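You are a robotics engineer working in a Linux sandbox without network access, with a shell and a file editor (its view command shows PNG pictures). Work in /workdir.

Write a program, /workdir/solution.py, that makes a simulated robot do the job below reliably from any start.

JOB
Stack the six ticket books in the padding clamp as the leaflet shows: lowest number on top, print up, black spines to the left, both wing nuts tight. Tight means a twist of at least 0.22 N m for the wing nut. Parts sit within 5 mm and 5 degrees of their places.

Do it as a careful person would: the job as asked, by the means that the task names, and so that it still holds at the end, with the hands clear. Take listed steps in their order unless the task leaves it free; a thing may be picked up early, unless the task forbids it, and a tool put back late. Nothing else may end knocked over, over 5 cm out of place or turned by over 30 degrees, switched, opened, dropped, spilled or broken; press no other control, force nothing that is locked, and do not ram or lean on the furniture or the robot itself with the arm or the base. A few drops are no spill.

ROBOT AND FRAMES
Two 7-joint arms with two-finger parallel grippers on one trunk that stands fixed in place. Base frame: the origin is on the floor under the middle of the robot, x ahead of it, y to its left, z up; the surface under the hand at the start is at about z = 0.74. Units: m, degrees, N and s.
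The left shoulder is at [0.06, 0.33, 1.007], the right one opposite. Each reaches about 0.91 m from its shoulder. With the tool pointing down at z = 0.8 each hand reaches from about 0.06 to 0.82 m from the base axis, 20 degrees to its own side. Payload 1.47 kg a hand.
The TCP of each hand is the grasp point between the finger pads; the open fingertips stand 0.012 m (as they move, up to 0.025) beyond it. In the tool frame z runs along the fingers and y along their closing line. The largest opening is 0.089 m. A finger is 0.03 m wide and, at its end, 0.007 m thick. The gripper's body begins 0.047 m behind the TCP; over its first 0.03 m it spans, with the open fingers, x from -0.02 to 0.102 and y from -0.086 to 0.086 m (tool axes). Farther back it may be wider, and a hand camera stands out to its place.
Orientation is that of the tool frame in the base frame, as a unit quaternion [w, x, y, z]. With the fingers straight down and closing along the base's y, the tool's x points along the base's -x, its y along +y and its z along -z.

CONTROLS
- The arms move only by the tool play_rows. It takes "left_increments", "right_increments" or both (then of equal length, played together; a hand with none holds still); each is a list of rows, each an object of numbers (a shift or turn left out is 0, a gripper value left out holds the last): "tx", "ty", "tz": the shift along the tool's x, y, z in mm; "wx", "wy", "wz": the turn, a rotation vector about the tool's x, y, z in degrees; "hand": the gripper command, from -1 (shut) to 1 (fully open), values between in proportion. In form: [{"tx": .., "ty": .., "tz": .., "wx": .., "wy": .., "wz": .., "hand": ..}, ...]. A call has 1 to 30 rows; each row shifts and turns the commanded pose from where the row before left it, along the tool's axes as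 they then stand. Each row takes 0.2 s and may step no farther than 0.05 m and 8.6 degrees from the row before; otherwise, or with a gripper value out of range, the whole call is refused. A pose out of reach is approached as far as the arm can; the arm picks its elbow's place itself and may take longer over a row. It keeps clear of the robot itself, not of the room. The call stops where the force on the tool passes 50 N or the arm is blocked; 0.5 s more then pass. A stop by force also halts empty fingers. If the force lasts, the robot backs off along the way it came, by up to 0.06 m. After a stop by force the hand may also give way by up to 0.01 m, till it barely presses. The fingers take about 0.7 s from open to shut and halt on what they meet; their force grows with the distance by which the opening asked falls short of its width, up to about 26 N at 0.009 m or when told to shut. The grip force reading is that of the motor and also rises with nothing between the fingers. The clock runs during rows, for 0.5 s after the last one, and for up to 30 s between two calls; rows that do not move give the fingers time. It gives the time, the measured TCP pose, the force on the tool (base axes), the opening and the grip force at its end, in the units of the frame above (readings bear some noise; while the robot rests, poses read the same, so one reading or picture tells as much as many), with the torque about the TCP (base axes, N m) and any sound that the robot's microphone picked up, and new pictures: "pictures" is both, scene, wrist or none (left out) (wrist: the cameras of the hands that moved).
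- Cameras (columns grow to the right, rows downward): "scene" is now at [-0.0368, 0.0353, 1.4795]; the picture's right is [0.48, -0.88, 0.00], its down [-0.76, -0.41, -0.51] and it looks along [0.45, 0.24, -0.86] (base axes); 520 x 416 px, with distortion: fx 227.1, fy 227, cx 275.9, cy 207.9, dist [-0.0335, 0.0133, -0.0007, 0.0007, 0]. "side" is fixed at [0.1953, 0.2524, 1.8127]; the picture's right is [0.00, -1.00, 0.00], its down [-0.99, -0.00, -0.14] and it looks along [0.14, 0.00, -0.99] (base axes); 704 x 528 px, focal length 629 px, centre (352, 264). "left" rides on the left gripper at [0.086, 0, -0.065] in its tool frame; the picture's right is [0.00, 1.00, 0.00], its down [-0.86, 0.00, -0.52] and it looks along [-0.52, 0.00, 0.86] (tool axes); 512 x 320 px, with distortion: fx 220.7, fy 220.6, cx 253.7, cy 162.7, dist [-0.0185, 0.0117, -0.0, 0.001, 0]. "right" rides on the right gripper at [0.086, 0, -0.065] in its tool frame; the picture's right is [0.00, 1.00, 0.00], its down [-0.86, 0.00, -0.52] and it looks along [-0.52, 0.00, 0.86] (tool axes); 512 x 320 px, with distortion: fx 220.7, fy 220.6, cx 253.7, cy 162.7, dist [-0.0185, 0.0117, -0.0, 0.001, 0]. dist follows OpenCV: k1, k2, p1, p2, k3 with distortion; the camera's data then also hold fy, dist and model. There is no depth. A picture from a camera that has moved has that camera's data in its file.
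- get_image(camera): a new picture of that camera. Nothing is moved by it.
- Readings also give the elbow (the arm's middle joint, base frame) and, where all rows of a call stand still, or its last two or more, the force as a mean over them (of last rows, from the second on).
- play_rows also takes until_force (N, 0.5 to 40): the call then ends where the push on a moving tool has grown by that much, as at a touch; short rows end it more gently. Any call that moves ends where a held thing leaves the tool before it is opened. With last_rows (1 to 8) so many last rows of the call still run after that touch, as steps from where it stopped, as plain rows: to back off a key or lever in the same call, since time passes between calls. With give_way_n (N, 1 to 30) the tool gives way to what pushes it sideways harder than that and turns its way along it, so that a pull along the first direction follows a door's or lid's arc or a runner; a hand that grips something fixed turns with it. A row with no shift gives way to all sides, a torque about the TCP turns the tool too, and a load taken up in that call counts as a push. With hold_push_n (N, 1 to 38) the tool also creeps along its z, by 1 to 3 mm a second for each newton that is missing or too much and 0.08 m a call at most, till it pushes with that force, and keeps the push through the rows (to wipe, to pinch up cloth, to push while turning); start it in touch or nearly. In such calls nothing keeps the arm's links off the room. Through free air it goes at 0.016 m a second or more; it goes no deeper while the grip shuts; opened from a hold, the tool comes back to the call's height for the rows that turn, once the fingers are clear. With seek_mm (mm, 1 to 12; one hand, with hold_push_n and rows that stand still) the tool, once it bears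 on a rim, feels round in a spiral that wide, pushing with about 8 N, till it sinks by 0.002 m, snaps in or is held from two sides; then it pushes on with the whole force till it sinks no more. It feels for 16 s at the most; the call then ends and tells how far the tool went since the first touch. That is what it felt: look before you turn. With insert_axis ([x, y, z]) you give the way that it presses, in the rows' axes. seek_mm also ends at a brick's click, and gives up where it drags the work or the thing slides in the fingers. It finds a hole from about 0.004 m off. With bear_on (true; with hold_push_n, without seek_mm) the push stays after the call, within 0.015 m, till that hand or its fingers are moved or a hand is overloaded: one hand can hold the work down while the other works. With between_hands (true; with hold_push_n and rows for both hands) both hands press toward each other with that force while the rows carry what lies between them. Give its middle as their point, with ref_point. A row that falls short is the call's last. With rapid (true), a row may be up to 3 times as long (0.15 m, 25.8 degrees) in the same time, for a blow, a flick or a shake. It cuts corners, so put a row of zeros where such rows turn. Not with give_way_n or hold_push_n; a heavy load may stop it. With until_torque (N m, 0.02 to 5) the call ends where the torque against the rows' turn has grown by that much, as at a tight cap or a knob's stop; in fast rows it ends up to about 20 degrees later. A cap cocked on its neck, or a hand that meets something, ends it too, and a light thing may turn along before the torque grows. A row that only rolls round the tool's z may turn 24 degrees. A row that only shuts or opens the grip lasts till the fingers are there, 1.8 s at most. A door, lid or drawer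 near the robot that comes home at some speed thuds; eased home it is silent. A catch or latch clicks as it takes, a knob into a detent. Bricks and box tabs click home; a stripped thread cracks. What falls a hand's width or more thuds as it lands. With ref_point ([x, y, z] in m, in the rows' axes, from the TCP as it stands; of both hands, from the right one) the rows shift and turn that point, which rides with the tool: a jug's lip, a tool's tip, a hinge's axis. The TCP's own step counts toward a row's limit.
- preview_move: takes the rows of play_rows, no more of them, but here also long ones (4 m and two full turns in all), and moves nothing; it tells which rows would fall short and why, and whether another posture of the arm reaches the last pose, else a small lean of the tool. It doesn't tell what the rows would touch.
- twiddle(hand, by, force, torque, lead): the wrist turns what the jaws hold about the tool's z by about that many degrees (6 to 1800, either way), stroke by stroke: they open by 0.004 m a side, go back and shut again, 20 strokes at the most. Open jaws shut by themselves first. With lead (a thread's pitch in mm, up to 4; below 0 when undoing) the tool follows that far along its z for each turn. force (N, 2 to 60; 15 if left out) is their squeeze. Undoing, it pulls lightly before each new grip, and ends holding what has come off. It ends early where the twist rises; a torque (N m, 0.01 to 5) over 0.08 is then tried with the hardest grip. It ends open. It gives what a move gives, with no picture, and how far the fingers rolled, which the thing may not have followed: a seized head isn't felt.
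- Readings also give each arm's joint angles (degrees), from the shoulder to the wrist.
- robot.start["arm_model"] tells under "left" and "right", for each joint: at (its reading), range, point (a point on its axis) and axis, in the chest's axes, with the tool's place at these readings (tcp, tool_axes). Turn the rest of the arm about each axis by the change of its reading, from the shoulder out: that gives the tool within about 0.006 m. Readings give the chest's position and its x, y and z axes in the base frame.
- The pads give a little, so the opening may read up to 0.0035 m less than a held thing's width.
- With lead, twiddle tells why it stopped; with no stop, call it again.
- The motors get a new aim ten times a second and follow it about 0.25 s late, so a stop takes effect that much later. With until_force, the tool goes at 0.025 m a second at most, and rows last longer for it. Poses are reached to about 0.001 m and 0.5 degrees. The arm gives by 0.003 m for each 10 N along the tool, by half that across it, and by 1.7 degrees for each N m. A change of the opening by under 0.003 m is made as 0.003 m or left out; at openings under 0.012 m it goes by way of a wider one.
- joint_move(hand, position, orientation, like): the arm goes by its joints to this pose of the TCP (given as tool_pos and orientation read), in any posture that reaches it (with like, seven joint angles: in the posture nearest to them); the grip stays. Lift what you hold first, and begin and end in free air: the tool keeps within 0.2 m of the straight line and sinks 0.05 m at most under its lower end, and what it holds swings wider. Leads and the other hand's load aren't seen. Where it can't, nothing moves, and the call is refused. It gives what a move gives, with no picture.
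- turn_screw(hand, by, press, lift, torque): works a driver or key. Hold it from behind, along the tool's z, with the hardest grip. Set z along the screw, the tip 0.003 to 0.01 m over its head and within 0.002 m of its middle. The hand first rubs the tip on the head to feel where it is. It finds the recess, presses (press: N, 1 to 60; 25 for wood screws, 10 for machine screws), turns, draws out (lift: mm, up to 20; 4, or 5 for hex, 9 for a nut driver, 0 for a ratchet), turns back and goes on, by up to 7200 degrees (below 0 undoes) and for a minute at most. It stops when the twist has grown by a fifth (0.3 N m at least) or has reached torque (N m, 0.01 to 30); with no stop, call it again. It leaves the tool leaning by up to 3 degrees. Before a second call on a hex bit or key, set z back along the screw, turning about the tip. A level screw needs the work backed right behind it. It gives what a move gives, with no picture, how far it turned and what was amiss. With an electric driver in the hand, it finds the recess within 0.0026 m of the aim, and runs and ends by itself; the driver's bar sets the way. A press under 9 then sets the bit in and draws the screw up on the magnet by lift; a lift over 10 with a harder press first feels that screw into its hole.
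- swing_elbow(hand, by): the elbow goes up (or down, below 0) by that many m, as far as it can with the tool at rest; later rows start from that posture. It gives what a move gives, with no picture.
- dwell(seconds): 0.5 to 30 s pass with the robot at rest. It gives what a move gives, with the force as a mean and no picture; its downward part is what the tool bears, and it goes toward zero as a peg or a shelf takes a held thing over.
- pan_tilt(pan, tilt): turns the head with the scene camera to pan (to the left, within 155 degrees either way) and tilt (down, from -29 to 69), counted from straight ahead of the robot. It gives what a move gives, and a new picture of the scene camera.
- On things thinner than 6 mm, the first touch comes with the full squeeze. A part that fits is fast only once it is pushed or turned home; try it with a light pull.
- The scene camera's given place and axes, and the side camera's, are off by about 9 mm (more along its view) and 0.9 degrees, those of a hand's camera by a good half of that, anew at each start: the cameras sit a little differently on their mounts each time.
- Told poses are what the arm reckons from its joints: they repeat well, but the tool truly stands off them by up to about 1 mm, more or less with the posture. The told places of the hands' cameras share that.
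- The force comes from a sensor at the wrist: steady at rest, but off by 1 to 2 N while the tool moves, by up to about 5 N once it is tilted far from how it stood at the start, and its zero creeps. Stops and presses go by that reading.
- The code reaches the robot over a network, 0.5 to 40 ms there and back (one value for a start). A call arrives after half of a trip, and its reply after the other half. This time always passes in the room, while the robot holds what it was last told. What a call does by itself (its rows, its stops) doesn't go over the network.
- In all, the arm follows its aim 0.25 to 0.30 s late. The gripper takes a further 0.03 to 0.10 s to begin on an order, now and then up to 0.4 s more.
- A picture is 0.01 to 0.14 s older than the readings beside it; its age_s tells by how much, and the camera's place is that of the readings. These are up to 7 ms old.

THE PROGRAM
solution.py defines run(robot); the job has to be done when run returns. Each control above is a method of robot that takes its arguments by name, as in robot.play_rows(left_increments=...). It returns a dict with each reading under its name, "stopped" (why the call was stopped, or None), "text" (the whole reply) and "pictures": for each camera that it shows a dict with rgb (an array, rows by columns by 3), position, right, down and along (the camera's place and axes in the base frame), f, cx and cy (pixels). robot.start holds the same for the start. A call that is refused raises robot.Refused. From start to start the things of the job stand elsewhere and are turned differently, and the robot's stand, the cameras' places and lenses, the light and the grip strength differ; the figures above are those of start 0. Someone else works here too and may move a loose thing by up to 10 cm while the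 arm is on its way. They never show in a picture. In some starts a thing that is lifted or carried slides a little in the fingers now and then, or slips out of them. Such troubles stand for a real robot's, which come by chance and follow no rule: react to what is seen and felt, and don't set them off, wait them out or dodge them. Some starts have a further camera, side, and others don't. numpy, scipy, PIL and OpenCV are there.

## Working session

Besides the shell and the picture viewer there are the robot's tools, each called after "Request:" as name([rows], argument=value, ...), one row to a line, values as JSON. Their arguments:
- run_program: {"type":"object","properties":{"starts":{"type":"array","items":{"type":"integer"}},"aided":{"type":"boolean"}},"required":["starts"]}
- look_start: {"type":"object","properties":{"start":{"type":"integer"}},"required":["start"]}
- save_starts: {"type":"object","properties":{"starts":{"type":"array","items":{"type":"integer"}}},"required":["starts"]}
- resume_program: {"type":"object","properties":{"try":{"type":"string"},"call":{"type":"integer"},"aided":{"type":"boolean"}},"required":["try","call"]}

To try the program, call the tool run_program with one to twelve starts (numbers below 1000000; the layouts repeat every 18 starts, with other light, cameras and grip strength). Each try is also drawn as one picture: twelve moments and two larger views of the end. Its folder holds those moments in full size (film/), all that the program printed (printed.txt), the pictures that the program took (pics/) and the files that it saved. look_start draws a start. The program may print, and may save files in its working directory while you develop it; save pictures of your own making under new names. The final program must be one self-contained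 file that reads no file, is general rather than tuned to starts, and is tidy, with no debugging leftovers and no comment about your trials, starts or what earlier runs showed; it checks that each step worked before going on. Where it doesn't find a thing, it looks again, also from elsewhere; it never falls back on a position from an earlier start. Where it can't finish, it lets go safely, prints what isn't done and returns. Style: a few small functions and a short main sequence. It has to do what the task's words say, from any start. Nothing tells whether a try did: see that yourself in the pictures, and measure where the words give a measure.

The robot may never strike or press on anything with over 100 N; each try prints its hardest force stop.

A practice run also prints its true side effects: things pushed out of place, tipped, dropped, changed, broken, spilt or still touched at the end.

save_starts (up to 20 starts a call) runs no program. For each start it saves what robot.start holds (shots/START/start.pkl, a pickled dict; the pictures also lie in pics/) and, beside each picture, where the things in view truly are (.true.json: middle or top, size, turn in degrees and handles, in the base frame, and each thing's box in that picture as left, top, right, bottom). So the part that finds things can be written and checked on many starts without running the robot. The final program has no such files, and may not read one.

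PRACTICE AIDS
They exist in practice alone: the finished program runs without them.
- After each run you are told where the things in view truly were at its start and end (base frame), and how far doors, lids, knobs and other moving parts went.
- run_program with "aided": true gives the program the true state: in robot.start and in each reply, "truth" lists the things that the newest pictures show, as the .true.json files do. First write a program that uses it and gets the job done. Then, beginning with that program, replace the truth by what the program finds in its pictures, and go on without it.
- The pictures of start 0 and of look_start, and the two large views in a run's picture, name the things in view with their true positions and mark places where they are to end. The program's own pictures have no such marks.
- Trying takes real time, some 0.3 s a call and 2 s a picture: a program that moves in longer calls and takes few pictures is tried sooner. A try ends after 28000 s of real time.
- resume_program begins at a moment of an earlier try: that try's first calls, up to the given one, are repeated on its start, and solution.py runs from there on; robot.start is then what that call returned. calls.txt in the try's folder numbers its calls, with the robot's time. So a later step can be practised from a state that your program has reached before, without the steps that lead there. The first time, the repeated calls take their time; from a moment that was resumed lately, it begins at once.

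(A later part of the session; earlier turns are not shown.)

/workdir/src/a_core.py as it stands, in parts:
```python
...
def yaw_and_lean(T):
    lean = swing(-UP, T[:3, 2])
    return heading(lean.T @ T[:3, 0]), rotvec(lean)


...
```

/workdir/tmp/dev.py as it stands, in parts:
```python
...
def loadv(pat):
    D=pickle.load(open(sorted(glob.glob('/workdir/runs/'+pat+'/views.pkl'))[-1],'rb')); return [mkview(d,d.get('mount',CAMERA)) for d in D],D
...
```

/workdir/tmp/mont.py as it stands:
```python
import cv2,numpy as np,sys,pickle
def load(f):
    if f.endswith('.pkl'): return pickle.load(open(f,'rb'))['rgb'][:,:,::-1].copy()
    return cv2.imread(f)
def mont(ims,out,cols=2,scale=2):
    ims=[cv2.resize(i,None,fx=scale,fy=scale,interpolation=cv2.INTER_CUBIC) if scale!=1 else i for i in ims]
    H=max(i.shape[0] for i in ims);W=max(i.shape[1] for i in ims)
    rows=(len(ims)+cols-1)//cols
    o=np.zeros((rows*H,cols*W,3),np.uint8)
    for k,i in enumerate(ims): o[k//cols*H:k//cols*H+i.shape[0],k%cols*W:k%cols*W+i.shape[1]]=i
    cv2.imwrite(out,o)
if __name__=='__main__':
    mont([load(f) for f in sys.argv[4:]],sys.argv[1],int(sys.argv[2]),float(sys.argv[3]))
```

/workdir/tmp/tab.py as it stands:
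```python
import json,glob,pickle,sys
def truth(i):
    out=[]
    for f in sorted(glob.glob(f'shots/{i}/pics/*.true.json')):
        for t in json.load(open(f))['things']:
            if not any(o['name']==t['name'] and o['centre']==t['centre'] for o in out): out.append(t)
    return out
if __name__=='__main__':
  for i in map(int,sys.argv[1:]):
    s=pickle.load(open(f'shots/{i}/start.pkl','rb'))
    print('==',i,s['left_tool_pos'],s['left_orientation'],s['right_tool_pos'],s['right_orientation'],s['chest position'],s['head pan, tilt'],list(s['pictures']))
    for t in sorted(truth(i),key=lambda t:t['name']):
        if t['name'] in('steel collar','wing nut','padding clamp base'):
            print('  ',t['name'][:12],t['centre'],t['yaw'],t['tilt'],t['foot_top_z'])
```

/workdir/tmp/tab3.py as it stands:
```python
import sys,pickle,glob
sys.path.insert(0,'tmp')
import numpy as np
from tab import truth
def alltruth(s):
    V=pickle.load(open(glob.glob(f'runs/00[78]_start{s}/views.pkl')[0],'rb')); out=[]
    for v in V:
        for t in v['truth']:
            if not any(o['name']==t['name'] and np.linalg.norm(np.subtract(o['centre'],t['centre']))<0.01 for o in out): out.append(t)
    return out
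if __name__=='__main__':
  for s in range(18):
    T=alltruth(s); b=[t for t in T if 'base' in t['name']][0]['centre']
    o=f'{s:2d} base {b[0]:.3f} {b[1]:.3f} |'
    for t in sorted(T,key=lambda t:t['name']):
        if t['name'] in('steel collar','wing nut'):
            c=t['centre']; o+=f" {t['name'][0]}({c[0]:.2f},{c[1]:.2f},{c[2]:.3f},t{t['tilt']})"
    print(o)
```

```bash
cd /workdir && cat src/b_vision.py src/c_parts.py tmp/dev.py tmp/t5.py
```

```text
# ---------------------------------------------------------------- pictures

CELL = 0.003
GRID = np.stack(np.meshgrid(np.arange(0.1, 0.9, CELL), np.arange(-0.7, 0.9, CELL), [0.0], indexing="ij"), -1)[:, :, 0]


def sample(image, pixels, method=cv2.INTER_CUBIC):
    return cv2.remap(image, pixels.astype(np.float32), None, method)


class View:
    """A hand camera's picture, placed by the tool's pose and the camera's measured mount."""

    def __init__(self, picture, arm):
        self.image = cv2.GaussianBlur(picture["rgb"].astype(np.float32), (0, 0), 0.7)
        self.focal, self.centre = np.array([picture["f"], picture["fy"]]), np.array([picture["cx"], picture["cy"]])
        self.distortion = picture["dist"]
        axes = np.c_[picture["right"], picture["down"], picture["along"]] @ CAMERA[:3, :3].T
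        self.tool = pose(arm.get("tool_pos"), Rotation.from_matrix(axes).as_matrix())
        self.camera = self.tool @ arm.mount
        self.free = np.pad(np.ones(np.subtract(self.image.shape[:2], 8), np.uint8), 4)
        for side in (1, -1):
            self.hide(apply(self.tool, finger(arm.opening) * [1, side, 1]))
            self.hide(apply(self.tool, (finger(arm.opening) + [0, 0.012, -0.025]) * [1, side, 1]))

    def pixels(self, local):
        """Where points, given in the camera's frame, show in the picture."""
        k1, k2, p1, p2, _ = self.distortion
        xy = local[..., :2] / np.maximum(local[..., 2:], 1e-3)
        r2 = np.minimum((xy ** 2).sum(-1, keepdims=True), 4)
        gain = 1 + k1 * r2 + k2 * r2 ** 2 + 2 * (xy @ [p2, p1])[..., None]
        return (xy * gain + r2 * [p2, p1]) * self.focal + self.centre

    def project(self, points):
        return self.pixels(apply(inv(self.camera), points))

    def hide(self, points):
        """Leaves out the part of the picture that a body with these points covers."""
        cv2.fillConvexPoly(self.free, cv2.convexHull(self.project(points).clip(-3000, 3000).astype(np.int32)), 0)

    def tints(self, points):
        """Two colour ratios and the brightness, as logarithms, at rows of points; zero where they are hidden."""
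        pixels = self.project(points)
        red, green, blue = np.moveaxis(np.log(sample(self.image, pixels).clip(0) + 10), -1, 0)
        seen = sample(self.free, pixels, cv2.INTER_NEAREST)[..., None]
        return np.stack([red - green, green - blue, 0.3 * green], -1) * seen

    def find_edges(self, edges, local, reach):
        """The edges that show with the model at local, where the picture has them, their normals and weights."""
        points = apply(local, edges[:, 0])
        facing = np.einsum("nkj,nj->nk", edges[:, 2:] @ local[:3, :3].T, points) < 0
        pixels = self.pixels(points)
        shown = facing.all(1) & (sample(self.free, pixels[None], cv2.INTER_NEAREST)[0] > 0)
        if not shown.any():
            return np.zeros((0, 3)), np.zeros((0, 2)), np.zeros((0, 2)), np.zeros(0)
        edges, pixels = edges[shown], pixels[shown]
        normals = unit(self.pixels(apply(local, edges[:, 0] + 1e-4 * edges[:, 1])) - pixels)[:, ::-1] * [1, -1]
        steps = np.arange(-reach - 1, reach + 1.1, 0.5)
        profile = sample(self.image, pixels[:, None] + steps[:, None] * normals[:, None])
        slope = norm(profile[:, 2:] - profile[:, :-2], axis=2)
        before, middle, after, steps = slope[:, :-2], slope[:, 1:-1], slope[:, 2:], steps[2:-2]
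        peaks = middle * (middle > before) * (middle >= after)
        best = np.arange(len(peaks)), np.argmax(np.sqrt(peaks) * np.exp(-(steps / reach) ** 2), 1)
        offset = steps[best[1]] + 0.25 * ((before - after) / np.minimum(before + after - 2 * middle, -1e-6))[best]
        return edges[:, 0], pixels + offset[:, None] * normals, normals, np.minimum(peaks[best] / 10, 1) ** 2


def align(views, edges, locate, spread, reaches):
    """Fits the values that locate turns into the model's pose in each camera. Gives them and the share that fits."""
    def misses(values):
        return np.concatenate([((view.pixels(apply(local, points)) - pixels) * normals).sum(1)
                               for view, local, (points, pixels, normals, _) in zip(views, locate(values), found)])

    values = np.zeros(len(spread))
    for reach in reaches:
        found = [view.find_edges(edges, local, reach) for view, local in zip(views, locate(values))]
        weights, miss = np.concatenate([f[3] for f in found]), misses(values)
        slopes = np.stack([misses(values + 1e-3 * change) - miss for change in np.diag(spread)], 1) * 1e3
        step = np.zeros(len(spread))
        for _ in range(4):
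            weighted = slopes.T * weights / (1 + ((miss + slopes @ step) / (reach / 4)) ** 2)
            step = -np.linalg.solve(weighted @ slopes + np.eye(len(spread)), weighted @ miss + values / spread)
        values = values + step * spread
    return values, (weights * np.exp(-misses(values) ** 2)).sum() / max(len(weights), 30)


def fit(views, edges, T, spread, reaches=(8, 5, 3, 2, 2)):
    """The pose near T at which the edges match the views, and the share of them that do."""
    cameras = [inv(view.camera) for view in views]
    values, score = align(views, edges, lambda v: [c @ nudged(T, v) for c in cameras], np.array(spread), reaches)
    return nudged(T, values), score


def plan(view, height):
    """The scene from above, as if all of it lay at that height, in tints relative to the mat's."""
    tints, mat = view.tints(GRID + height * UP), np.array([0.03, 0.13, 1.49])
    for radius in (0.14, 0.1, 0.06):
        near = norm(tints - mat, axis=-1) < radius
        mat = np.median(tints[near], axis=0) if near.any() else mat
    return (tints - mat).astype(np.float32)


def painted(tints, colour):
    """Where, of all known colours, this one is the nearest."""
    gaps = {name: norm(tints - tint, axis=-1) for name, tint in TINTS.items()}
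    return (gaps[colour] <= np.minimum(np.min(list(gaps.values()), axis=0), 0.16)).astype(np.uint8)


def best_rectangle(mask, size):
    """The pose on the grid of the rectangle that best fills the mask, with none of it around, and how well."""
    steps = CELL * np.arange(-int(size[1] / 2 / CELL) - 8, int(size[1] / 2 / CELL) + 9)
    offsets = np.stack(np.meshgrid(steps, steps, [0.0], indexing="ij"), -1)[:, :, 0]
    results = []
    for yaw in range(-90, 90, 5):
        outside = (np.abs(offsets @ turn(UP, yaw))[..., :2] - np.divide(size[:2], 2)).max(-1)
        inner, border = outside < 0, (outside > 0.003) & (outside < 0.012)
        scores = cv2.filter2D(mask, cv2.CV_32F, inner / inner.sum() - border / border.sum())
        results.append((scores.max(), yaw, scores.argmax()))
    score, yaw, index = max(results)
    return pose(GRID.reshape(-1, 3)[index], turn(UP, yaw)), score


# ---------------------------------------------------------------- the parts

def rectangle(x, y):
    return np.array([[x, y], [-x, y], [-x, -y], [x, -y]]) / 2


def circle(diameter):
    angles = np.radians(np.arange(0, 360, 15))
    return np.c_[np.cos(angles), np.sin(angles)] * diameter / 2 * 1.008


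def edge(a, b, faces, gap):
    """Samples of the edge from a to b: place, direction and two normals that must face the camera."""
    count = max(1, round(norm(b - a) / gap))
    return [[a + (b - a) * (k + 0.5) / count, unit(b - a), *faces] for k in range(count)]


def sides(polygon, z):
    corners = np.c_[polygon, np.full(len(polygon), z)]
    return zip(corners, np.roll(corners, -1, axis=0))


def mark(polygon, z, facing=UP, gap=0.003):
    """The edges of a hole or a print in a flat face."""
    return np.array([s for a, b in sides(polygon, z) for s in edge(a, b, (facing, facing), gap)])


def prism(polygon, low, high, gap=0.003):
    """The edges of an upright prism over an anticlockwise polygon."""
    samples = [*mark(polygon, high, UP, gap), *mark(polygon, low, -UP, gap)]
    normals = [unit(np.cross(b - a, UP)) for a, b in sides(polygon, low)]
    for (a, b), normal, before in zip(sides(polygon, low), normals, np.roll(normals, 1, axis=0)):
        rise = (high - low) * UP
        samples += edge(a, b, (UP, normal), gap) + edge(a + rise, b + rise, (-UP, normal), gap)
        samples += edge(a, a + rise, (normal, -before), gap) + edge(a, a + rise, (-normal, before), gap)
    return np.array(samples)


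def ring(diameter, bore, height):
    return np.r_[prism(circle(diameter), 0, height), mark(circle(bore), height), mark(circle(bore), 0, -UP)]


def placed(T, edges):
    return np.concatenate([apply(T, edges[:, :1]), edges[:, 1:] @ T[:3, :3].T], axis=1)


TINTS = {"mat": (0, 0, 0), "wood": (0.21, 0.2, -0.08), "black": (0, -0.05, -0.3), "base": (-0.17, 0.1, 0.02),
         "tan": (0.12, 0.22, 0.09), "red": (0.7, 0.04, -0.11), "orange": (0.28, 0.37, 0.03),
         "blue": (-0.12, -0.19, 0.08), "green": (-0.14, 0.16, 0.1), "pink": (0.23, -0.12, 0.05),
         "yellow": (0.06, 0.42, 0.09), "white": (0.02, -0.07, 0.12)}
PLATE, ROD_TOP, ROD_Y, SOCKET = 0.022, 0.173, 0.108, np.array([0.028, 0.0725])

Kind = namedtuple("Kind", "name colour size edges")
BASE = Kind("clamp's base", "base", (0.104, 0.256, PLATE), np.concatenate(
    [prism(rectangle(0.104, 0.256), 0, PLATE)]
    + [mark(rectangle(0.01, 0.01) + SOCKET * [1, side], PLATE) for side in (1, -1)]
    + [mark(circle(0.008) + [0, side * ROD_Y], ROD_TOP) for side in (1, -1)]))
BOARD = Kind("pressing board", "tan", (0.052, 0.14, 0.012), prism(rectangle(0.052, 0.14), 0, 0.012))
BOOK_EDGES = np.r_[prism(rectangle(0.052, 0.14), 0, 0.016), mark(rectangle(0.052, 0.014) + [0, 0.063], 0.016)]
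BOOKS = [Kind(f"{colour} ticket book", colour, (0.052, 0.14, 0.016), BOOK_EDGES)
         for colour in ("orange", "blue", "green", "pink", "yellow", "white")]
BAR = Kind("top bar", "red", (0.028, 0.248, 0.012), np.concatenate(
    [prism(rectangle(0.028, 0.248), 0, 0.012)] + [mark(circle(0.01) + [0, side * ROD_Y], 0.012) for side in (1, -1)]))
HOLDER = Kind("guides' holder", "wood", (0.044, 0.14, 0.018), prism(rectangle(0.044, 0.14), 0, 0.018))
import sys,pickle,glob,types,time
sys.path.insert(0,'/workdir/tmp')
exec(''.join(open(f).read() for f in sorted(glob.glob('/workdir/src/[a-z]_*.py'))))
from tab3 import alltruth
from mont import mont
np.set_printoptions(precision=2,suppress=True,linewidth=200)
def mkview(d,mount=CAMERA):
    return View(d['pic'],types.SimpleNamespace(get=lambda n:d['tcp'],mount=mount,opening=d['width']))
def loadv(pat):
    D=pickle.load(open(sorted(glob.glob('/workdir/runs/'+pat+'/views.pkl'))[-1],'rb')); return [mkview(d,d.get('mount',CAMERA)) for d in D],D
def draw(v,items,scale=1,box=None):
    im=v.image[:,:,::-1].clip(0,255).astype(np.uint8).copy(); o=np.zeros(2)
    if box is not None:
        c=v.project(np.array(box[0])); im=cv2.getRectSubPix(im,(box[1],box[1]),tuple(c.tolist())); o=c-(box[1]-1)/2
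    im=cv2.resize(im,None,fx=scale,fy=scale,interpolation=cv2.INTER_CUBIC)
    for edges,T in items:
        P,q,n,w=v.find_edges(edges,inv(v.camera)@T,2)
        if len(P):
          for p in (v.project(apply(T,P))-o+0.5)*scale-0.5: cv2.circle(im,tuple(np.round(p*16).astype(int).tolist()),10,(255,0,255),-1,cv2.LINE_AA,4)
    return im
def fitshape(views,make,T,spread,shape0,sspread,reaches=(5,3,2,2,2,2)):
    """fits pose and shape parameters; make(p) must keep the sample count"""
    x=np.zeros(6+len(shape0)); sp=np.r_[spread,sspread]; shape0=np.array(shape0,float); E0=make(shape0)
    dE=[(make(shape0+1e-6*e)-E0)/1e-6 for e in np.eye(len(shape0))]
    def model(x): return E0+sum(d*p for d,p in zip(dE,x[6:]))
    for reach in reaches:
        E=model(x); F=[]
        for v in views:
            P,q,n,w=v.find_edges(E,inv(v.camera)@nudged(T,x[:6]),reach); idx=[int(np.argmin(((E[:,0]-p)**2).sum(1))) for p in P]; F.append((idx,q,n,w))
        def res(x): E=model(x); Tn=nudged(T,x[:6]); return np.concatenate([((v.project(apply(Tn,E[i,0]))-q)*n).sum(1) for v,(i,q,n,w) in zip(views,F)])
        W=np.concatenate([f[3] for f in F]); r=res(x); J=np.stack([res(x+1e-3*c)-r for c in np.diag(sp)],1)*1e3; st=0*x
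        for _ in range(4):
            A=J.T*W/(1+((r+J@st)/(reach/4))**2); st=-np.linalg.solve(A@J+np.eye(len(x)),A@r+x/sp)
        x=x+st*sp
    return nudged(T,x[:6]),shape0+x[6:],(W*np.exp(-res(x)**2)).mean()
from dev import *
def calib(views,T,edges):
    def locate(v): return [inv(view.tool@nudged(CAMERA,v[:6]))@shifted(nudged(T,v[6:12]),v[12+3*k:15+3*k]) for k,view in enumerate(views)]
    sp=np.r_[.004,.004,.007,[.01]*3,.01,.01,1e-5,1e-5,1e-5,.05,[3e-4]*3*len(views)]
    v,s=align(views,edges,locate,sp,(14,10,7,5,3,2,2))
    M=nudged(CAMERA,v[:6])
    for view in views: view.camera=view.tool@M
    return M,nudged(T,v[6:12]),s,v
def mk(p):
    return np.concatenate([prism(rectangle(p[0],p[1]),0,p[2])]+[mark(rectangle(p[3],p[3])+np.array(p[4:6])*[1,s],p[2]) for s in(1,-1)]+[mark(circle(p[6])+[p[9],s*p[7]],p[8]) for s in(1,-1)])
if __name__=='__main__':
  out=[]
  for s in range(18):
    Vs,D=loadv(f'00[78]_start{s}'); b=np.array([t for t in alltruth(s) if 'base' in t['name']][0]['centre']); b[2]=.752
    t=time.time(); tn=plan(Vs[0],.774); T,sc=best_rectangle(painted(tn,'base'),BASE.size); T[2,3]=.752; t1=time.time()-t
    M,T2,s2,v=calib(Vs[:5],T,BASE.edges); M2,T3,s3,v3=calib(Vs[5:],T2,BASE.edges)
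    _,p,s4=fitshape(Vs[:5],mk,T2,[.002,.002,1e-5,1e-4,1e-4,.01],[.104,.256,.022,.01,.028,.0725,.008,.108,.173,0],[.002]*10); out.append(p)
    H,sh=best_rectangle(painted(plan(Vs[0],.77),'wood'),HOLDER.size)
    print(s,f'{sc:.2f} {t1:.1f}s',(T[:2,3]-b[:2])*1e3,'L',v[:3]*1e3,(T2[:2,3]-b[:2])*1e3,f'{s2:.2f}','R',v3[:3]*1e3,(T3[:2,3]-b[:2])*1e3,f'{s3:.2f}','holder',(H[:2,3]-b[:2])*1e3,f'{sh:.2f}')
  print(np.median(out,0)*1e3,np.std(out,0)*1e3)
```

```bash
cd /workdir; cat tmp/tab3.py
```

```text
import sys,pickle,glob
sys.path.insert(0,'tmp')
import numpy as np
from tab import truth
def alltruth(s):
    V=pickle.load(open(glob.glob(f'runs/00[78]_start{s}/views.pkl')[0],'rb')); out=[]
    for v in V:
        for t in v['truth']:
            if not any(o['name']==t['name'] and np.linalg.norm(np.subtract(o['centre'],t['centre']))<0.01 for o in out): out.append(t)
    return out
if __name__=='__main__':
  for s in range(18):
    T=alltruth(s); b=[t for t in T if 'base' in t['name']][0]['centre']
    o=f'{s:2d} base {b[0]:.3f} {b[1]:.3f} |'
    for t in sorted(T,key=lambda t:t['name']):
        if t['name'] in('steel collar','wing nut'):
            c=t['centre']; o+=f" {t['name'][0]}({c[0]:.2f},{c[1]:.2f},{c[2]:.3f},t{t['tilt']})"
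    print(o)
```

```bash
cd /workdir && time python tmp/t5.py; cat exp_lib.py; cat body.py; cat solution.py | tail -70
```

```text
0 0.93 0.3s [6. 5.] L [ 2.35  3.96 12.36] [ 0.24 -0.58] 0.78 R [ 1.82 -0.78  1.17] [-1.05  0.2 ] 0.83 holder [219. 140.] 0.78
1 0.95 0.3s [1. 3.] L [-1.16  2.3   9.66] [ 0.88 -0.54] 0.83 R [ 1.05  1.47 -5.76] [0.15 1.84] 0.80 holder [214.  87.] 0.73
2 0.95 0.3s [3. 3.] L [-0.25  2.66 -1.66] [0.05 0.13] 0.85 R [3.9  0.3  3.08] [0.16 0.3 ] 0.82 holder [ 159. -234.] 0.73
3 0.96 0.3s [-2. -2.] L [-3.93 -3.21  6.51] [ 0.75 -0.98] 0.84 R [ -0.03  -5.61 -10.35] [0.53 0.67] 0.82 holder [ -65. -395.] 0.70
4 0.97 0.3s [-4. -1.] L [-4.82 -1.13  3.85] [ 0.08 -1.09] 0.82 R [-4.69  0.62 -4.56] [0.68 0.63] 0.82 holder [209. 224.] 0.72
5 0.98 0.3s [ 4. -4.] L [-2.65  5.97  4.54] [-0.46  0.04] 0.80 R [-5.39  2.17 -0.25] [-0.53  0.84] 0.77 holder [214. 107.] 0.76
6 0.96 0.3s [ 0. -2.] L [-4.19  1.69 -4.26] [ 0.38 -0.35] 0.85 R [-0.82 -2.96 -2.55] [0.32 0.65] 0.81 holder [ 216. -104.] 0.74
7 0.98 0.3s [-3. -1.] L [-3.01 -2.56  0.56] [ 0.73 -0.55] 0.78 R [-0.38 -0.03 -0.81] [0.53 0.54] 0.67 holder [ -60. -397.] 0.73
8 0.98 0.3s [0. 2.] L [ 1.69 -2.75  2.66] [ 0.07 -1.54] 0.82 R [ 0.4   3.27 -2.78] [1.06 0.32] 0.72 holder [ -63. -397.] 0.71
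9 0.96 0.3s [-8.  7.] L [ 4.03 -5.19 -1.72] [ 0.16 -0.3 ] 0.84 R [  6.74  -1.74 -11.71] [-0.42  0.87] 0.80 holder [217.  28.] 0.78
10 0.98 0.3s [-1. -2.] L [-0.4  -1.84 -3.84] [ 0.16 -0.38] 0.72 R [ 0.63 -1.33  3.78] [0.37 1.19] 0.78 holder [209. 289.] 0.74
11 0.97 0.3s [-1.  2.] L [ 0.83  2.95 -7.81] [ 0.72 -0.54] 0.79 R [-0.23 -3.08 -9.56] [-0.28  0.84] 0.84 holder [215. 122.] 0.82
12 0.96 0.3s [-3.  6.] L [ 7.77 -0.44 -4.2 ] [-0.01  0.17] 0.79 R [ 1.21 -0.42 -7.45] [0.29 0.73] 0.78 holder [-60. 393.] 0.82
13 0.94 0.2s [4. 3.] L [1.25 4.22 7.71] [-0.24 -0.08] 0.80 R [ 0.86  1.84 -5.51] [-0.52  0.52] 0.83 holder [ 247. -345.] 0.77
14 0.97 0.3s [ 2. -5.] L [-6.79 -6.84 -8.06] [ 0.8  -0.96] 0.83 R [  0.97   6.38 -12.54] [0.04 0.61] 0.85 holder [209. 235.] 0.73
15 0.97 0.2s [ 4. 13.] L [-0.15 -0.52 -0.55] [6.65 6.32] 0.49 R [-0.48  1.71 -1.11] [0.71 1.6 ] 0.78 holder [ -59. -386.] 0.69
16 0.98 0.3s [3. 2.] L [-1.96  0.28  4.63] [ 1.25 -0.07] 0.83 R [  0.6    6.54 -10.74] [0.15 0.46] 0.80 holder [ 162. -235.] 0.74
17 0.95 0.3s [-2. -1.] L [-4.02 -4.39  0.34] [ 0.08 -1.09] 0.81 R [ 1.12  2.21 -3.62] [0.58 0.5 ] 0.74 holder [217.  26.] 0.75
[103.73 255.61  22.31  10.13  28.05  72.45   6.19 108.   174.26  -0.4 ] [0.25 0.32 0.92 0.22 0.08 0.18 0.07 0.25 0.22 0.2 ]

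import pickle
np.set_printoptions(precision=4,suppress=True,linewidth=200)
def tip(w): return 0.0112+np.sqrt(.055**2-(w/2-.00894)**2)-.042039
def grip(a,w): a.play([{'hand':max(-1,min(1,w/0.0445-1))}]); return a.width
def say(a,tag,full=False):
    print(tag,a.pose[:3,3],'F',a.get('wrist_force'),'T',a.get('torque'),'w',a.width,(a.reading['stopped'] or '')[:70],a.reading.get('sound',''), 't',a.reading['time'])
    if full: print('   ',[l for l in a.reading['text'].split('\n') if not l.startswith(('left_','right_','chest','time','head'))])
N=[0]
def snap(a,tag):
    r=a.robot.get_image(camera=a.side); N[0]+=1
    pickle.dump(dict(tag=tag,side=a.side,pic=r['pictures'][a.side],rgb=r['pictures'][a.side]['rgb'],tcp=a.get('tool_pos'),width=a.width,truth=r.get('truth')),open(f'v{N[0]:02d}_{tag}.pkl','wb'))
    return r.get('truth')
def show(T,name):
    for t in T:
        if name in t['name']: print('   truth',t['name'],t['centre'],t['yaw'],t['tilt'],t['foot_top_z'])
B=np.array([0.417,0.24,0.772])
def at(x,y,z,yaw,lean=0): return pose([B[0]+x,B[1]+y,z],down(yaw,lean))
def cloud(low,high,gap=0.008):
    return np.stack(np.meshgrid(*[np.linspace(a,b,int((b-a)/gap)+2) for a,b in zip(low,high)]),-1).reshape(-1,3)
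def hand(w):
    t=tip(w); h=w/2
    side=np.r_[cloud([-.015,h,t-.006],[.015,h+.008,t]),cloud([-.015,h,t-.04],[.015,h+.015,t-.007]),cloud([-.015,.02,-.09],[.015,h+.04,t-.04])]
    return np.r_[side,side*[1,-1,1],cloud([-.025,-.04,-.08],[.025,.04,-.047]),cloud([.075,-.013,-.095],[.11,.013,-.058]),cloud([-.058,-.045,-.3],[.045,.045,-.078],.02)]
def clear(T,w,boxes):
    P=apply(T,hand(w)); return min((np.abs(apply(np.linalg.inv(X),P))-np.array(s)/2).max(1).min() for X,s in boxes)
def run(robot):
    L,R=Arm(robot,'left'),Arm(robot,'right'); out=[]
    def snap(a,tag,t=None):
        r=robot.get_image(camera=a.side)
        out.append(dict(tag=tag,side=a.side,pic=r['pictures'][a.side],tcp=a.get('tool_pos'),width=a.width,truth=r['truth'],thing=t))
        return r['truth']
    R.move(pose([0.28,-0.42,1.05],down(0)),step=0.049)
    L.move(vantage(np.array([0.44,0.2,0.75]),0,28,0.52),step=0.049); T=snap(L,'over')
    b=[t for t in T if t['name']=='top bar'][0]['centre']; b=np.array([b[0]-0.164,b[1],0.752])
    boxes=[(pose(b+[0,0,.1]),[.09,.28,.2]),(pose(b+[.16,-.236,.07]),[.06,.13,.15]),(pose(b+[.21,-.03,0],turn([0,1,0],36))@pose([.1,0,.15]),[.2,.5,.4])]
    for a,s in((L,1),(R,-1)):
        a.move(vantage(b+[.04,s*.26,0],0,28,0.33),step=0.049); snap(a,'scan')
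        for t in T:
            c=np.array(t['centre'])
            if (c[1]-b[1])*s<0 or t['name'] not in('steel collar','wing nut'): continue
            bearing=a.bearing(pose(c,down(0)))
            ok=[y for y in bearing+np.arange(-150,151,15) if clear(vantage(c,y,0,0.15),0.088,boxes)>0.003]
            if not ok: continue
            ys=[ok[0]] if len(ok)<3 else max(itertools.combinations(ok,3),key=lambda Y:min(abs(wrap(p-q)) for p,q in itertools.combinations(Y,2)))
            for y in ys:
                V=vantage(c,y,0,0.15)
                free=len(ok)==21 and y!=ys[0]
                a.move(*([] if free else [pose([*a.aim[:2,3],max(0.97,a.aim[2,3])],a.aim[:3,:3]),pose([*V[:2,3],0.97],V[:3,:3])]),V,step=0.049); snap(a,'small',t)
        a.move(pose([*a.aim[:2,3],0.99],a.aim[:3,:3]),pose([0.28,s*0.52,1.05],down(0)),step=0.049)
    if 0: print(robot.preview_move(left_increments=[{'tx':900}]))
    pickle.dump(out,open('views.pkl','wb'))
    r=robot.preview_move(left_increments=[{'tx':300},{'tx':300}]); print({k:v for k,v in r.items() if k!='pictures'} if robot.start['truth'] and abs(b[1]-.09)<.01 and b[0]>.45 else '')
        done = self.play(rows + [{}], **options)
        error = np.linalg.inv(self.aim) @ self.pose
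        share = 0.5 if done else 1.0
        self.aim = self.aim @ pose(share * error[:3, 3], turn(rotvec(error[:3, :3]), share))
        self.yaw += wrap(yaw_and_lean(self.aim[:3, :3])[0] - self.yaw)
        return done

    def look(self):
        picture = self.robot.get_image(camera=self.side)["pictures"][self.side]
        return View(picture, self.get("tool_pos"), self)


def vantage(target, yaw, lean, distance):
    """The tool pose from which the camera sees target a little above the picture's middle."""
    R = down(yaw, lean)
    sight = R @ CAMERA_AXES @ [0, -0.1, 1]
    return pose(target - distance * sight - R @ CAMERA_PLACE, R)

import pickle
np.set_printoptions(precision=4,suppress=True,linewidth=200)
def tip(w): return 0.0112+np.sqrt(.055**2-(w/2-.00894)**2)-.042039
def grip(a,w): a.play([{'hand':max(-1,min(1,w/0.0445-1))}]); return a.width
def say(a,tag,full=False):
    print(tag,a.pose[:3,3],'F',a.get('wrist_force'),'T',a.get('torque'),'w',a.width,(a.reading['stopped'] or '')[:70],a.reading.get('sound',''), 't',a.reading['time'])
    if full: print('   ',[l for l in a.reading['text'].split('\n') if not l.startswith(('left_','right_','chest','time','head'))])
N=[0]
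def snap(a,tag):
    r=a.robot.get_image(camera=a.side); N[0]+=1
    pickle.dump(dict(tag=tag,side=a.side,pic=r['pictures'][a.side],rgb=r['pictures'][a.side]['rgb'],tcp=a.get('tool_pos'),width=a.width,truth=r.get('truth')),open(f'v{N[0]:02d}_{tag}.pkl','wb'))
    return r.get('truth')
def show(T,name):
    for t in T:
        if name in t['name']: print('   truth',t['name'],t['centre'],t['yaw'],t['tilt'],t['foot_top_z'])
B=np.array([0.417,0.24,0.772])
def at(x,y,z,yaw,lean=0): return pose([B[0]+x,B[1]+y,z],down(yaw,lean))
def cloud(low,high,gap=0.008):
    return np.stack(np.meshgrid(*[np.linspace(a,b,int((b-a)/gap)+2) for a,b in zip(low,high)]),-1).reshape(-1,3)
def hand(w):
    t=tip(w); h=w/2
    side=np.r_[cloud([-.015,h,t-.006],[.015,h+.008,t]),cloud([-.015,h,t-.04],[.015,h+.015,t-.007]),cloud([-.015,.02,-.09],[.015,h+.04,t-.04])]
    return np.r_[side,side*[1,-1,1],cloud([-.025,-.04,-.08],[.025,.04,-.047]),cloud([.075,-.013,-.095],[.11,.013,-.058]),cloud([-.058,-.045,-.3],[.045,.045,-.078],.02)]
def clear(T,w,boxes):
    P=apply(T,hand(w)); return min((np.abs(apply(np.linalg.inv(X),P))-np.array(s)/2).max(1).min() for X,s in boxes)
def run(robot):
    L,R=Arm(robot,'left'),Arm(robot,'right'); out=[]
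    def snap(a,tag,t=None):
        r=robot.get_image(camera=a.side)
        out.append(dict(tag=tag,side=a.side,pic=r['pictures'][a.side],tcp=a.get('tool_pos'),width=a.width,truth=r['truth'],thing=t))
        return r['truth']
    R.move(pose([0.28,-0.42,1.05],down(0)),step=0.049)
    L.move(vantage(np.array([0.44,0.2,0.75]),0,28,0.52),step=0.049); T=snap(L,'over')
    b=[t for t in T if t['name']=='top bar'][0]['centre']; b=np.array([b[0]-0.164,b[1],0.752])
    boxes=[(pose(b+[0,0,.1]),[.09,.28,.2]),(pose(b+[.16,-.236,.07]),[.06,.13,.15]),(pose(b+[.21,-.03,0],turn([0,1,0],36))@pose([.1,0,.15]),[.2,.5,.4])]
    for a,s in((L,1),(R,-1)):
        a.move(vantage(b+[.04,s*.26,0],0,28,0.33),step=0.049); snap(a,'scan')
        for t in T:
            c=np.array(t['centre'])
            if (c[1]-b[1])*s<0 or t['name'] not in('steel collar','wing nut'): continue
            bearing=a.bearing(pose(c,down(0)))
            ok=[y for y in bearing+np.arange(-150,151,15) if clear(vantage(c,y,0,0.15),0.088,boxes)>0.003]
            if not ok: continue
            ys=[ok[0]] if len(ok)<3 else max(itertools.combinations(ok,3),key=lambda Y:min(abs(wrap(p-q)) for p,q in itertools.combinations(Y,2)))
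            for y in ys:
                V=vantage(c,y,0,0.15)
                free=len(ok)==21 and y!=ys[0]
                a.move(*([] if free else [pose([*a.aim[:2,3],max(0.97,a.aim[2,3])],a.aim[:3,:3]),pose([*V[:2,3],0.97],V[:3,:3])]),V,step=0.049); snap(a,'small',t)
        a.move(pose([*a.aim[:2,3],0.99],a.aim[:3,:3]),pose([0.28,s*0.52,1.05],down(0)),step=0.049)
    if 0: print(robot.preview_move(left_increments=[{'tx':900}]))
    pickle.dump(out,open('views.pkl','wb'))
    r=robot.preview_move(left_increments=[{'tx':300},{'tx':300}]); print({k:v for k,v in r.items() if k!='pictures'} if robot.start['truth'] and abs(b[1]-.09)<.01 and b[0]>.45 else '')
real	0m20.713s
user	0m24.146s
sys	0m0.155s
```

View /workdir/start0/pics/000_scene.png

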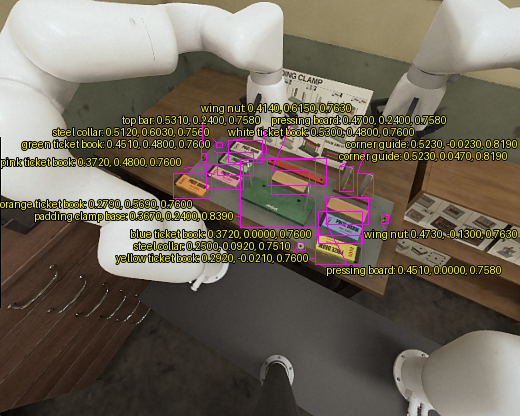

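View /workdir/start0/pics/000_side.png

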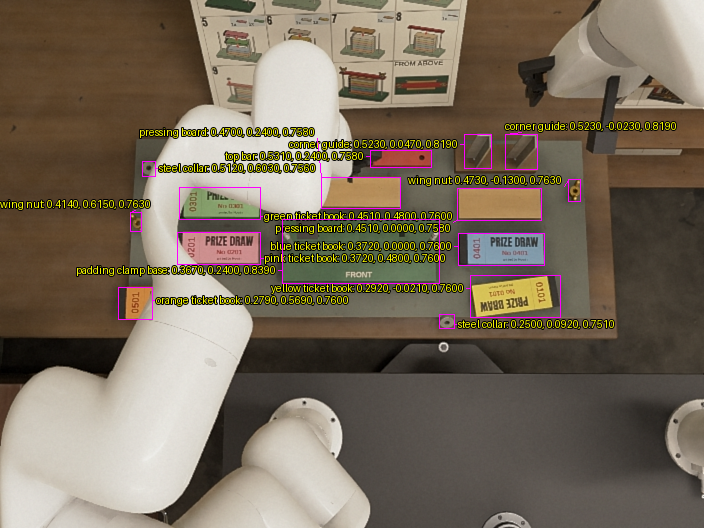

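```bash
cd /workdir && cat tmp/mont.py tmp/tab.py; cat > tmp/v1.py <<'E'
from dev import *
Vs,D=loadv('00[78]_start3')
print([ (d.keys()) for d in D][:1])
for d,v in zip(D,Vs): print(v.tool[:3,3],yaw_and_lean(v.tool))
ims=[v.image[:,:,::-1].clip(0,255).astype(np.uint8) for v in Vs]
cv2.imwrite('tmp/a.png',np.vstack([np.hstack(ims[i:i+3]) for i in (0,3,6)]))
for t in alltruth(3): print(t)
E
python tmp/v1.py
```

```text
import cv2,numpy as np,sys,pickle
def load(f):
    if f.endswith('.pkl'): return pickle.load(open(f,'rb'))['rgb'][:,:,::-1].copy()
    return cv2.imread(f)
def mont(ims,out,cols=2,scale=2):
    ims=[cv2.resize(i,None,fx=scale,fy=scale,interpolation=cv2.INTER_CUBIC) if scale!=1 else i for i in ims]
    H=max(i.shape[0] for i in ims);W=max(i.shape[1] for i in ims)
    rows=(len(ims)+cols-1)//cols
    o=np.zeros((rows*H,cols*W,3),np.uint8)
    for k,i in enumerate(ims): o[k//cols*H:k//cols*H+i.shape[0],k%cols*W:k%cols*W+i.shape[1]]=i
    cv2.imwrite(out,o)
if __name__=='__main__':
    mont([load(f) for f in sys.argv[4:]],sys.argv[1],int(sys.argv[2]),float(sys.argv[3]))
import json,glob,pickle,sys
def truth(i):
    out=[]
    for f in sorted(glob.glob(f'shots/{i}/pics/*.true.json')):
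        for t in json.load(open(f))['things']:
            if not any(o['name']==t['name'] and o['centre']==t['centre'] for o in out): out.append(t)
    return out
if __name__=='__main__':
  for i in map(int,sys.argv[1:]):
    s=pickle.load(open(f'shots/{i}/start.pkl','rb'))
    print('==',i,s['left_tool_pos'],s['left_orientation'],s['right_tool_pos'],s['right_orientation'],s['chest position'],s['head pan, tilt'],list(s['pictures']))
    for t in sorted(truth(i),key=lambda t:t['name']):
        if t['name'] in('steel collar','wing nut','padding clamp base'):
            print('  ',t['name'][:12],t['centre'],t['yaw'],t['tilt'],t['foot_top_z'])
[dict_keys(['tag', 'side', 'pic', 'tcp', 'width', 'truth'])]
[0.37 0.2  1.1 ] (np.float64(0.018516910431908052), array([ -0.15, -28.31,   0.  ]))
[0.47 0.18 0.99] (np.float64(-49.882455979201296), array([-7.59, -6.43,  0.  ]))
[0.46 0.29 1.  ] (np.float64(-90.0256217696783), array([-5.38,  0.07,  0.  ]))
[0.4  0.46 0.99] (np.float64(0.026213595099152828), array([  0.04, -28.35,   0.  ]))
[0.46 0.34 0.99] (np.float64(80.03829171219664), array([ 9.73, -1.6 ,  0.  ]))
[0.47 0.2  0.99] (np.float64(49.87771034617143), array([ 7.66, -6.35,  0.  ]))
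[0.46 0.09 1.  ] (np.float64(90.0459764313483), array([ 4.73, -0.13,  0.  ]))
[ 0.4  -0.08  0.98] (np.float64(0.1252801885633626), array([  0.09, -27.88,   0.  ]))
[0.46 0.04 0.99] (np.float64(-80.06130663353247), array([-10.11,  -2.08,   0.  ]))
{'name': 'corner guide', 'centre': [0.573, -0.002, 0.819], 'size': [0.025, 0.025, 0.125], 'yaw': -90.0, 'tilt': 0, 'foot_top_z': [0.757, 0.882]}
{'name': 'corner guide', 'centre': [0.573, -0.072, 0.819], 'size': [0.025, 0.025, 0.125], 'yaw': -90.0, 'tilt': 0, 'foot_top_z': [0.757, 0.882]}
{'name': 'orange ticket book', 'centre': [0.344, 0.43, 0.76], 'size': [0.14, 0.052, 0.016], 'yaw': -90.0, 'tilt': 0, 'foot_top_z': [0.752, 0.768]}
{'name': 'blue ticket book', 'centre': [0.422, -0.05, 0.76], 'size': [0.14, 0.052, 0.016], 'yaw': -90.0, 'tilt': 0, 'foot_top_z': [0.752, 0.768]}
{'name': 'green ticket book', 'centre': [0.501, 0.43, 0.76], 'size': [0.14, 0.052, 0.016], 'yaw': -90.0, 'tilt': 0, 'foot_top_z': [0.752, 0.768]}
{'name': 'pink ticket book', 'centre': [0.422, 0.43, 0.76], 'size': [0.14, 0.052, 0.016], 'yaw': -90.0, 'tilt': 0, 'foot_top_z': [0.752, 0.768]}
{'name': 'yellow ticket book', 'centre': [0.344, -0.05, 0.76], 'size': [0.14, 0.052, 0.016], 'yaw': -90.0, 'tilt': 0, 'foot_top_z': [0.752, 0.768]}
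{'name': 'white ticket book', 'centre': [0.58, 0.43, 0.76], 'size': [0.14, 0.052, 0.016], 'yaw': -90.0, 'tilt': 0, 'foot_top_z': [0.752, 0.768]}
{'name': 'pressing board', 'centre': [0.501, -0.05, 0.758], 'size': [0.14, 0.052, 0.012], 'yaw': -90.0, 'tilt': 0, 'foot_top_z': [0.752, 0.764]}
{'name': 'pressing board', 'centre': [0.52, 0.19, 0.758], 'size': [0.14, 0.052, 0.012], 'yaw': -90.0, 'tilt': 0, 'foot_top_z': [0.752, 0.764]}
{'name': 'top bar', 'centre': [0.581, 0.19, 0.758], 'size': [0.248, 0.028, 0.012], 'yaw': -90.0, 'tilt': 0, 'foot_top_z': [0.752, 0.764]}
{'name': 'steel collar', 'centre': [0.306, 0.585, 0.752], 'size': [0.024, 0.024, 0.008], 'yaw': -139.0, 'tilt': 49, 'foot_top_z': [0.737, 0.767]}
{'name': 'steel collar', 'centre': [0.507, -0.206, 0.751], 'size': [0.024, 0.024, 0.008], 'yaw': 38.0, 'tilt': 46, 'foot_top_z': [0.736, 0.766]}
{'name': 'wing nut', 'centre': [0.462, 0.6, 0.749], 'size': [0.04, 0.018, 0.021], 'yaw': 178.0, 'tilt': 90, 'foot_top_z': [0.735, 0.763]}
{'name': 'wing nut', 'centre': [0.464, -0.156, 0.763], 'size': [0.04, 0.018, 0.021], 'yaw': -85.0, 'tilt': 0, 'foot_top_z': [0.752, 0.773]}
{'name': 'padding clamp base', 'centre': [0.417, 0.19, 0.839], 'size': [0.256, 0.104, 0.173], 'yaw': -90.0, 'tilt': 0, 'foot_top_z': [0.752, 0.925]}
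```

View /workdir/tmp/a.png

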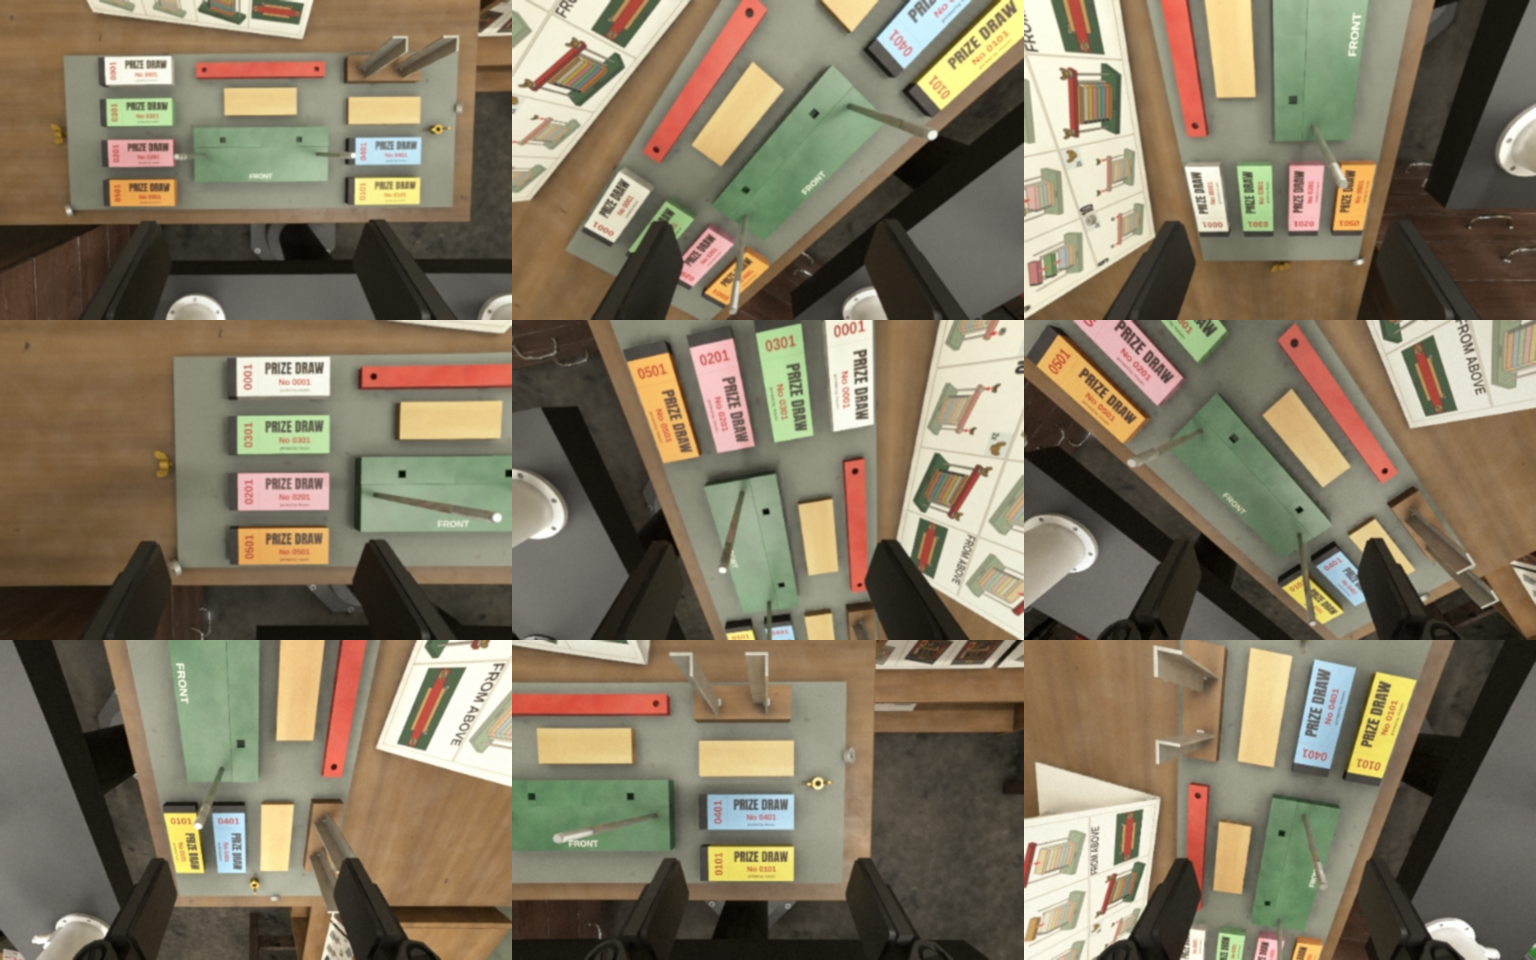

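```bash
cd /workdir && cat > tmp/v2.py <<'E'
from dev import *
ims=[]
for s in range(18):
    Vs,D=loadv(f'00[78]_start{s}')
    im=Vs[0].image[:250,:,::-1].clip(0,255).astype(np.uint8).copy(); cv2.putText(im,str(s),(5,20),0,.7,(0,0,255),2); ims.append(im)
cv2.imwrite('tmp/a.png',np.vstack([np.hstack(ims[i:i+3]) for i in range(0,18,3)]))
E
python tmp/v2.py; python tmp/tab3.py
```

```text
 0 base 0.367 0.240 | s(0.51,0.60,0.756,t0) s(0.25,0.09,0.751,t45) w(0.41,0.61,0.763,t0) w(0.47,-0.13,0.763,t0)
 1 base 0.417 0.140 | s(0.51,0.48,0.756,t0) s(0.56,-0.18,0.756,t0) w(0.37,0.50,0.763,t0) w(0.46,-0.23,0.763,t0)
 2 base 0.367 0.140 | s(0.27,0.23,0.756,t0) s(0.57,-0.18,0.751,t39) w(0.35,0.50,0.763,t0) w(0.32,-0.24,0.763,t0)
 3 base 0.417 0.190 | s(0.31,0.58,0.752,t49) s(0.51,-0.21,0.751,t46) w(0.46,0.60,0.749,t90) w(0.46,-0.16,0.763,t0)
 4 base 0.467 0.090 | s(0.54,0.49,0.751,t47) s(0.59,-0.31,0.751,t47) w(0.47,0.50,0.749,t90) w(0.45,-0.27,0.763,t0)
 5 base 0.417 0.240 | s(0.46,0.59,0.756,t0) s(0.56,-0.14,0.756,t0) w(0.40,0.60,0.763,t0) w(0.42,-0.09,0.763,t0)
 6 base 0.367 0.190 | s(0.52,0.39,0.756,t0) s(0.55,-0.14,0.756,t0) w(0.32,0.57,0.763,t0) w(0.35,-0.17,0.763,t0)
 7 base 0.367 0.240 | s(0.47,0.62,0.756,t0) s(0.26,0.11,0.756,t0) w(0.36,0.64,0.756,t53) w(0.35,-0.12,0.763,t0)
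 8 base 0.367 0.240 | s(0.27,0.60,0.756,t0) s(0.52,-0.13,0.756,t0) w(0.35,0.60,0.763,t0) w(0.46,-0.13,0.763,t0)
 9 base 0.417 0.190 | s(0.35,0.59,0.752,t49) s(0.58,-0.17,0.756,t0) w(0.43,0.57,0.763,t0) w(0.41,-0.20,0.763,t0)
10 base 0.467 0.190 | s(0.60,0.59,0.751,t41) s(0.68,-0.07,0.751,t42) w(0.47,0.60,0.749,t90) w(0.47,-0.21,0.753,t23)
11 base 0.467 0.240 | s(0.44,0.64,0.752,t90) s(0.38,-0.13,0.756,t0) w(0.41,0.57,0.763,t0) w(0.42,-0.17,0.749,t90)
12 base 0.367 0.290 | s(0.55,0.65,0.756,t0) s(0.27,0.18,0.756,t0) w(0.35,0.63,0.763,t0) w(0.32,-0.08,0.763,t0)
13 base 0.417 0.290 | s(0.61,0.64,0.756,t0) s(0.33,-0.07,0.756,t0) w(0.41,0.66,0.763,t0) w(0.42,-0.08,0.763,t0)
14 base 0.467 0.190 | s(0.61,0.57,0.756,t0) s(0.36,0.09,0.756,t0) w(0.40,0.45,0.763,t0) w(0.55,-0.17,0.763,t0)
15 base 0.417 0.190 | s(0.58,0.55,0.756,t0) s(0.50,-0.19,0.756,t0) w(0.47,0.59,0.751,t0) w(0.36,-0.16,0.763,t0)
16 base 0.367 0.240 | s(0.43,0.60,0.756,t0) s(0.29,-0.12,0.756,t0) w(0.39,0.59,0.763,t0) w(0.45,-0.10,0.763,t0)
17 base 0.417 0.090 | s(0.50,0.47,0.756,t0) s(0.45,-0.29,0.756,t0) w(0.37,0.50,0.749,t90) w(0.39,-0.32,0.748,t127)
```

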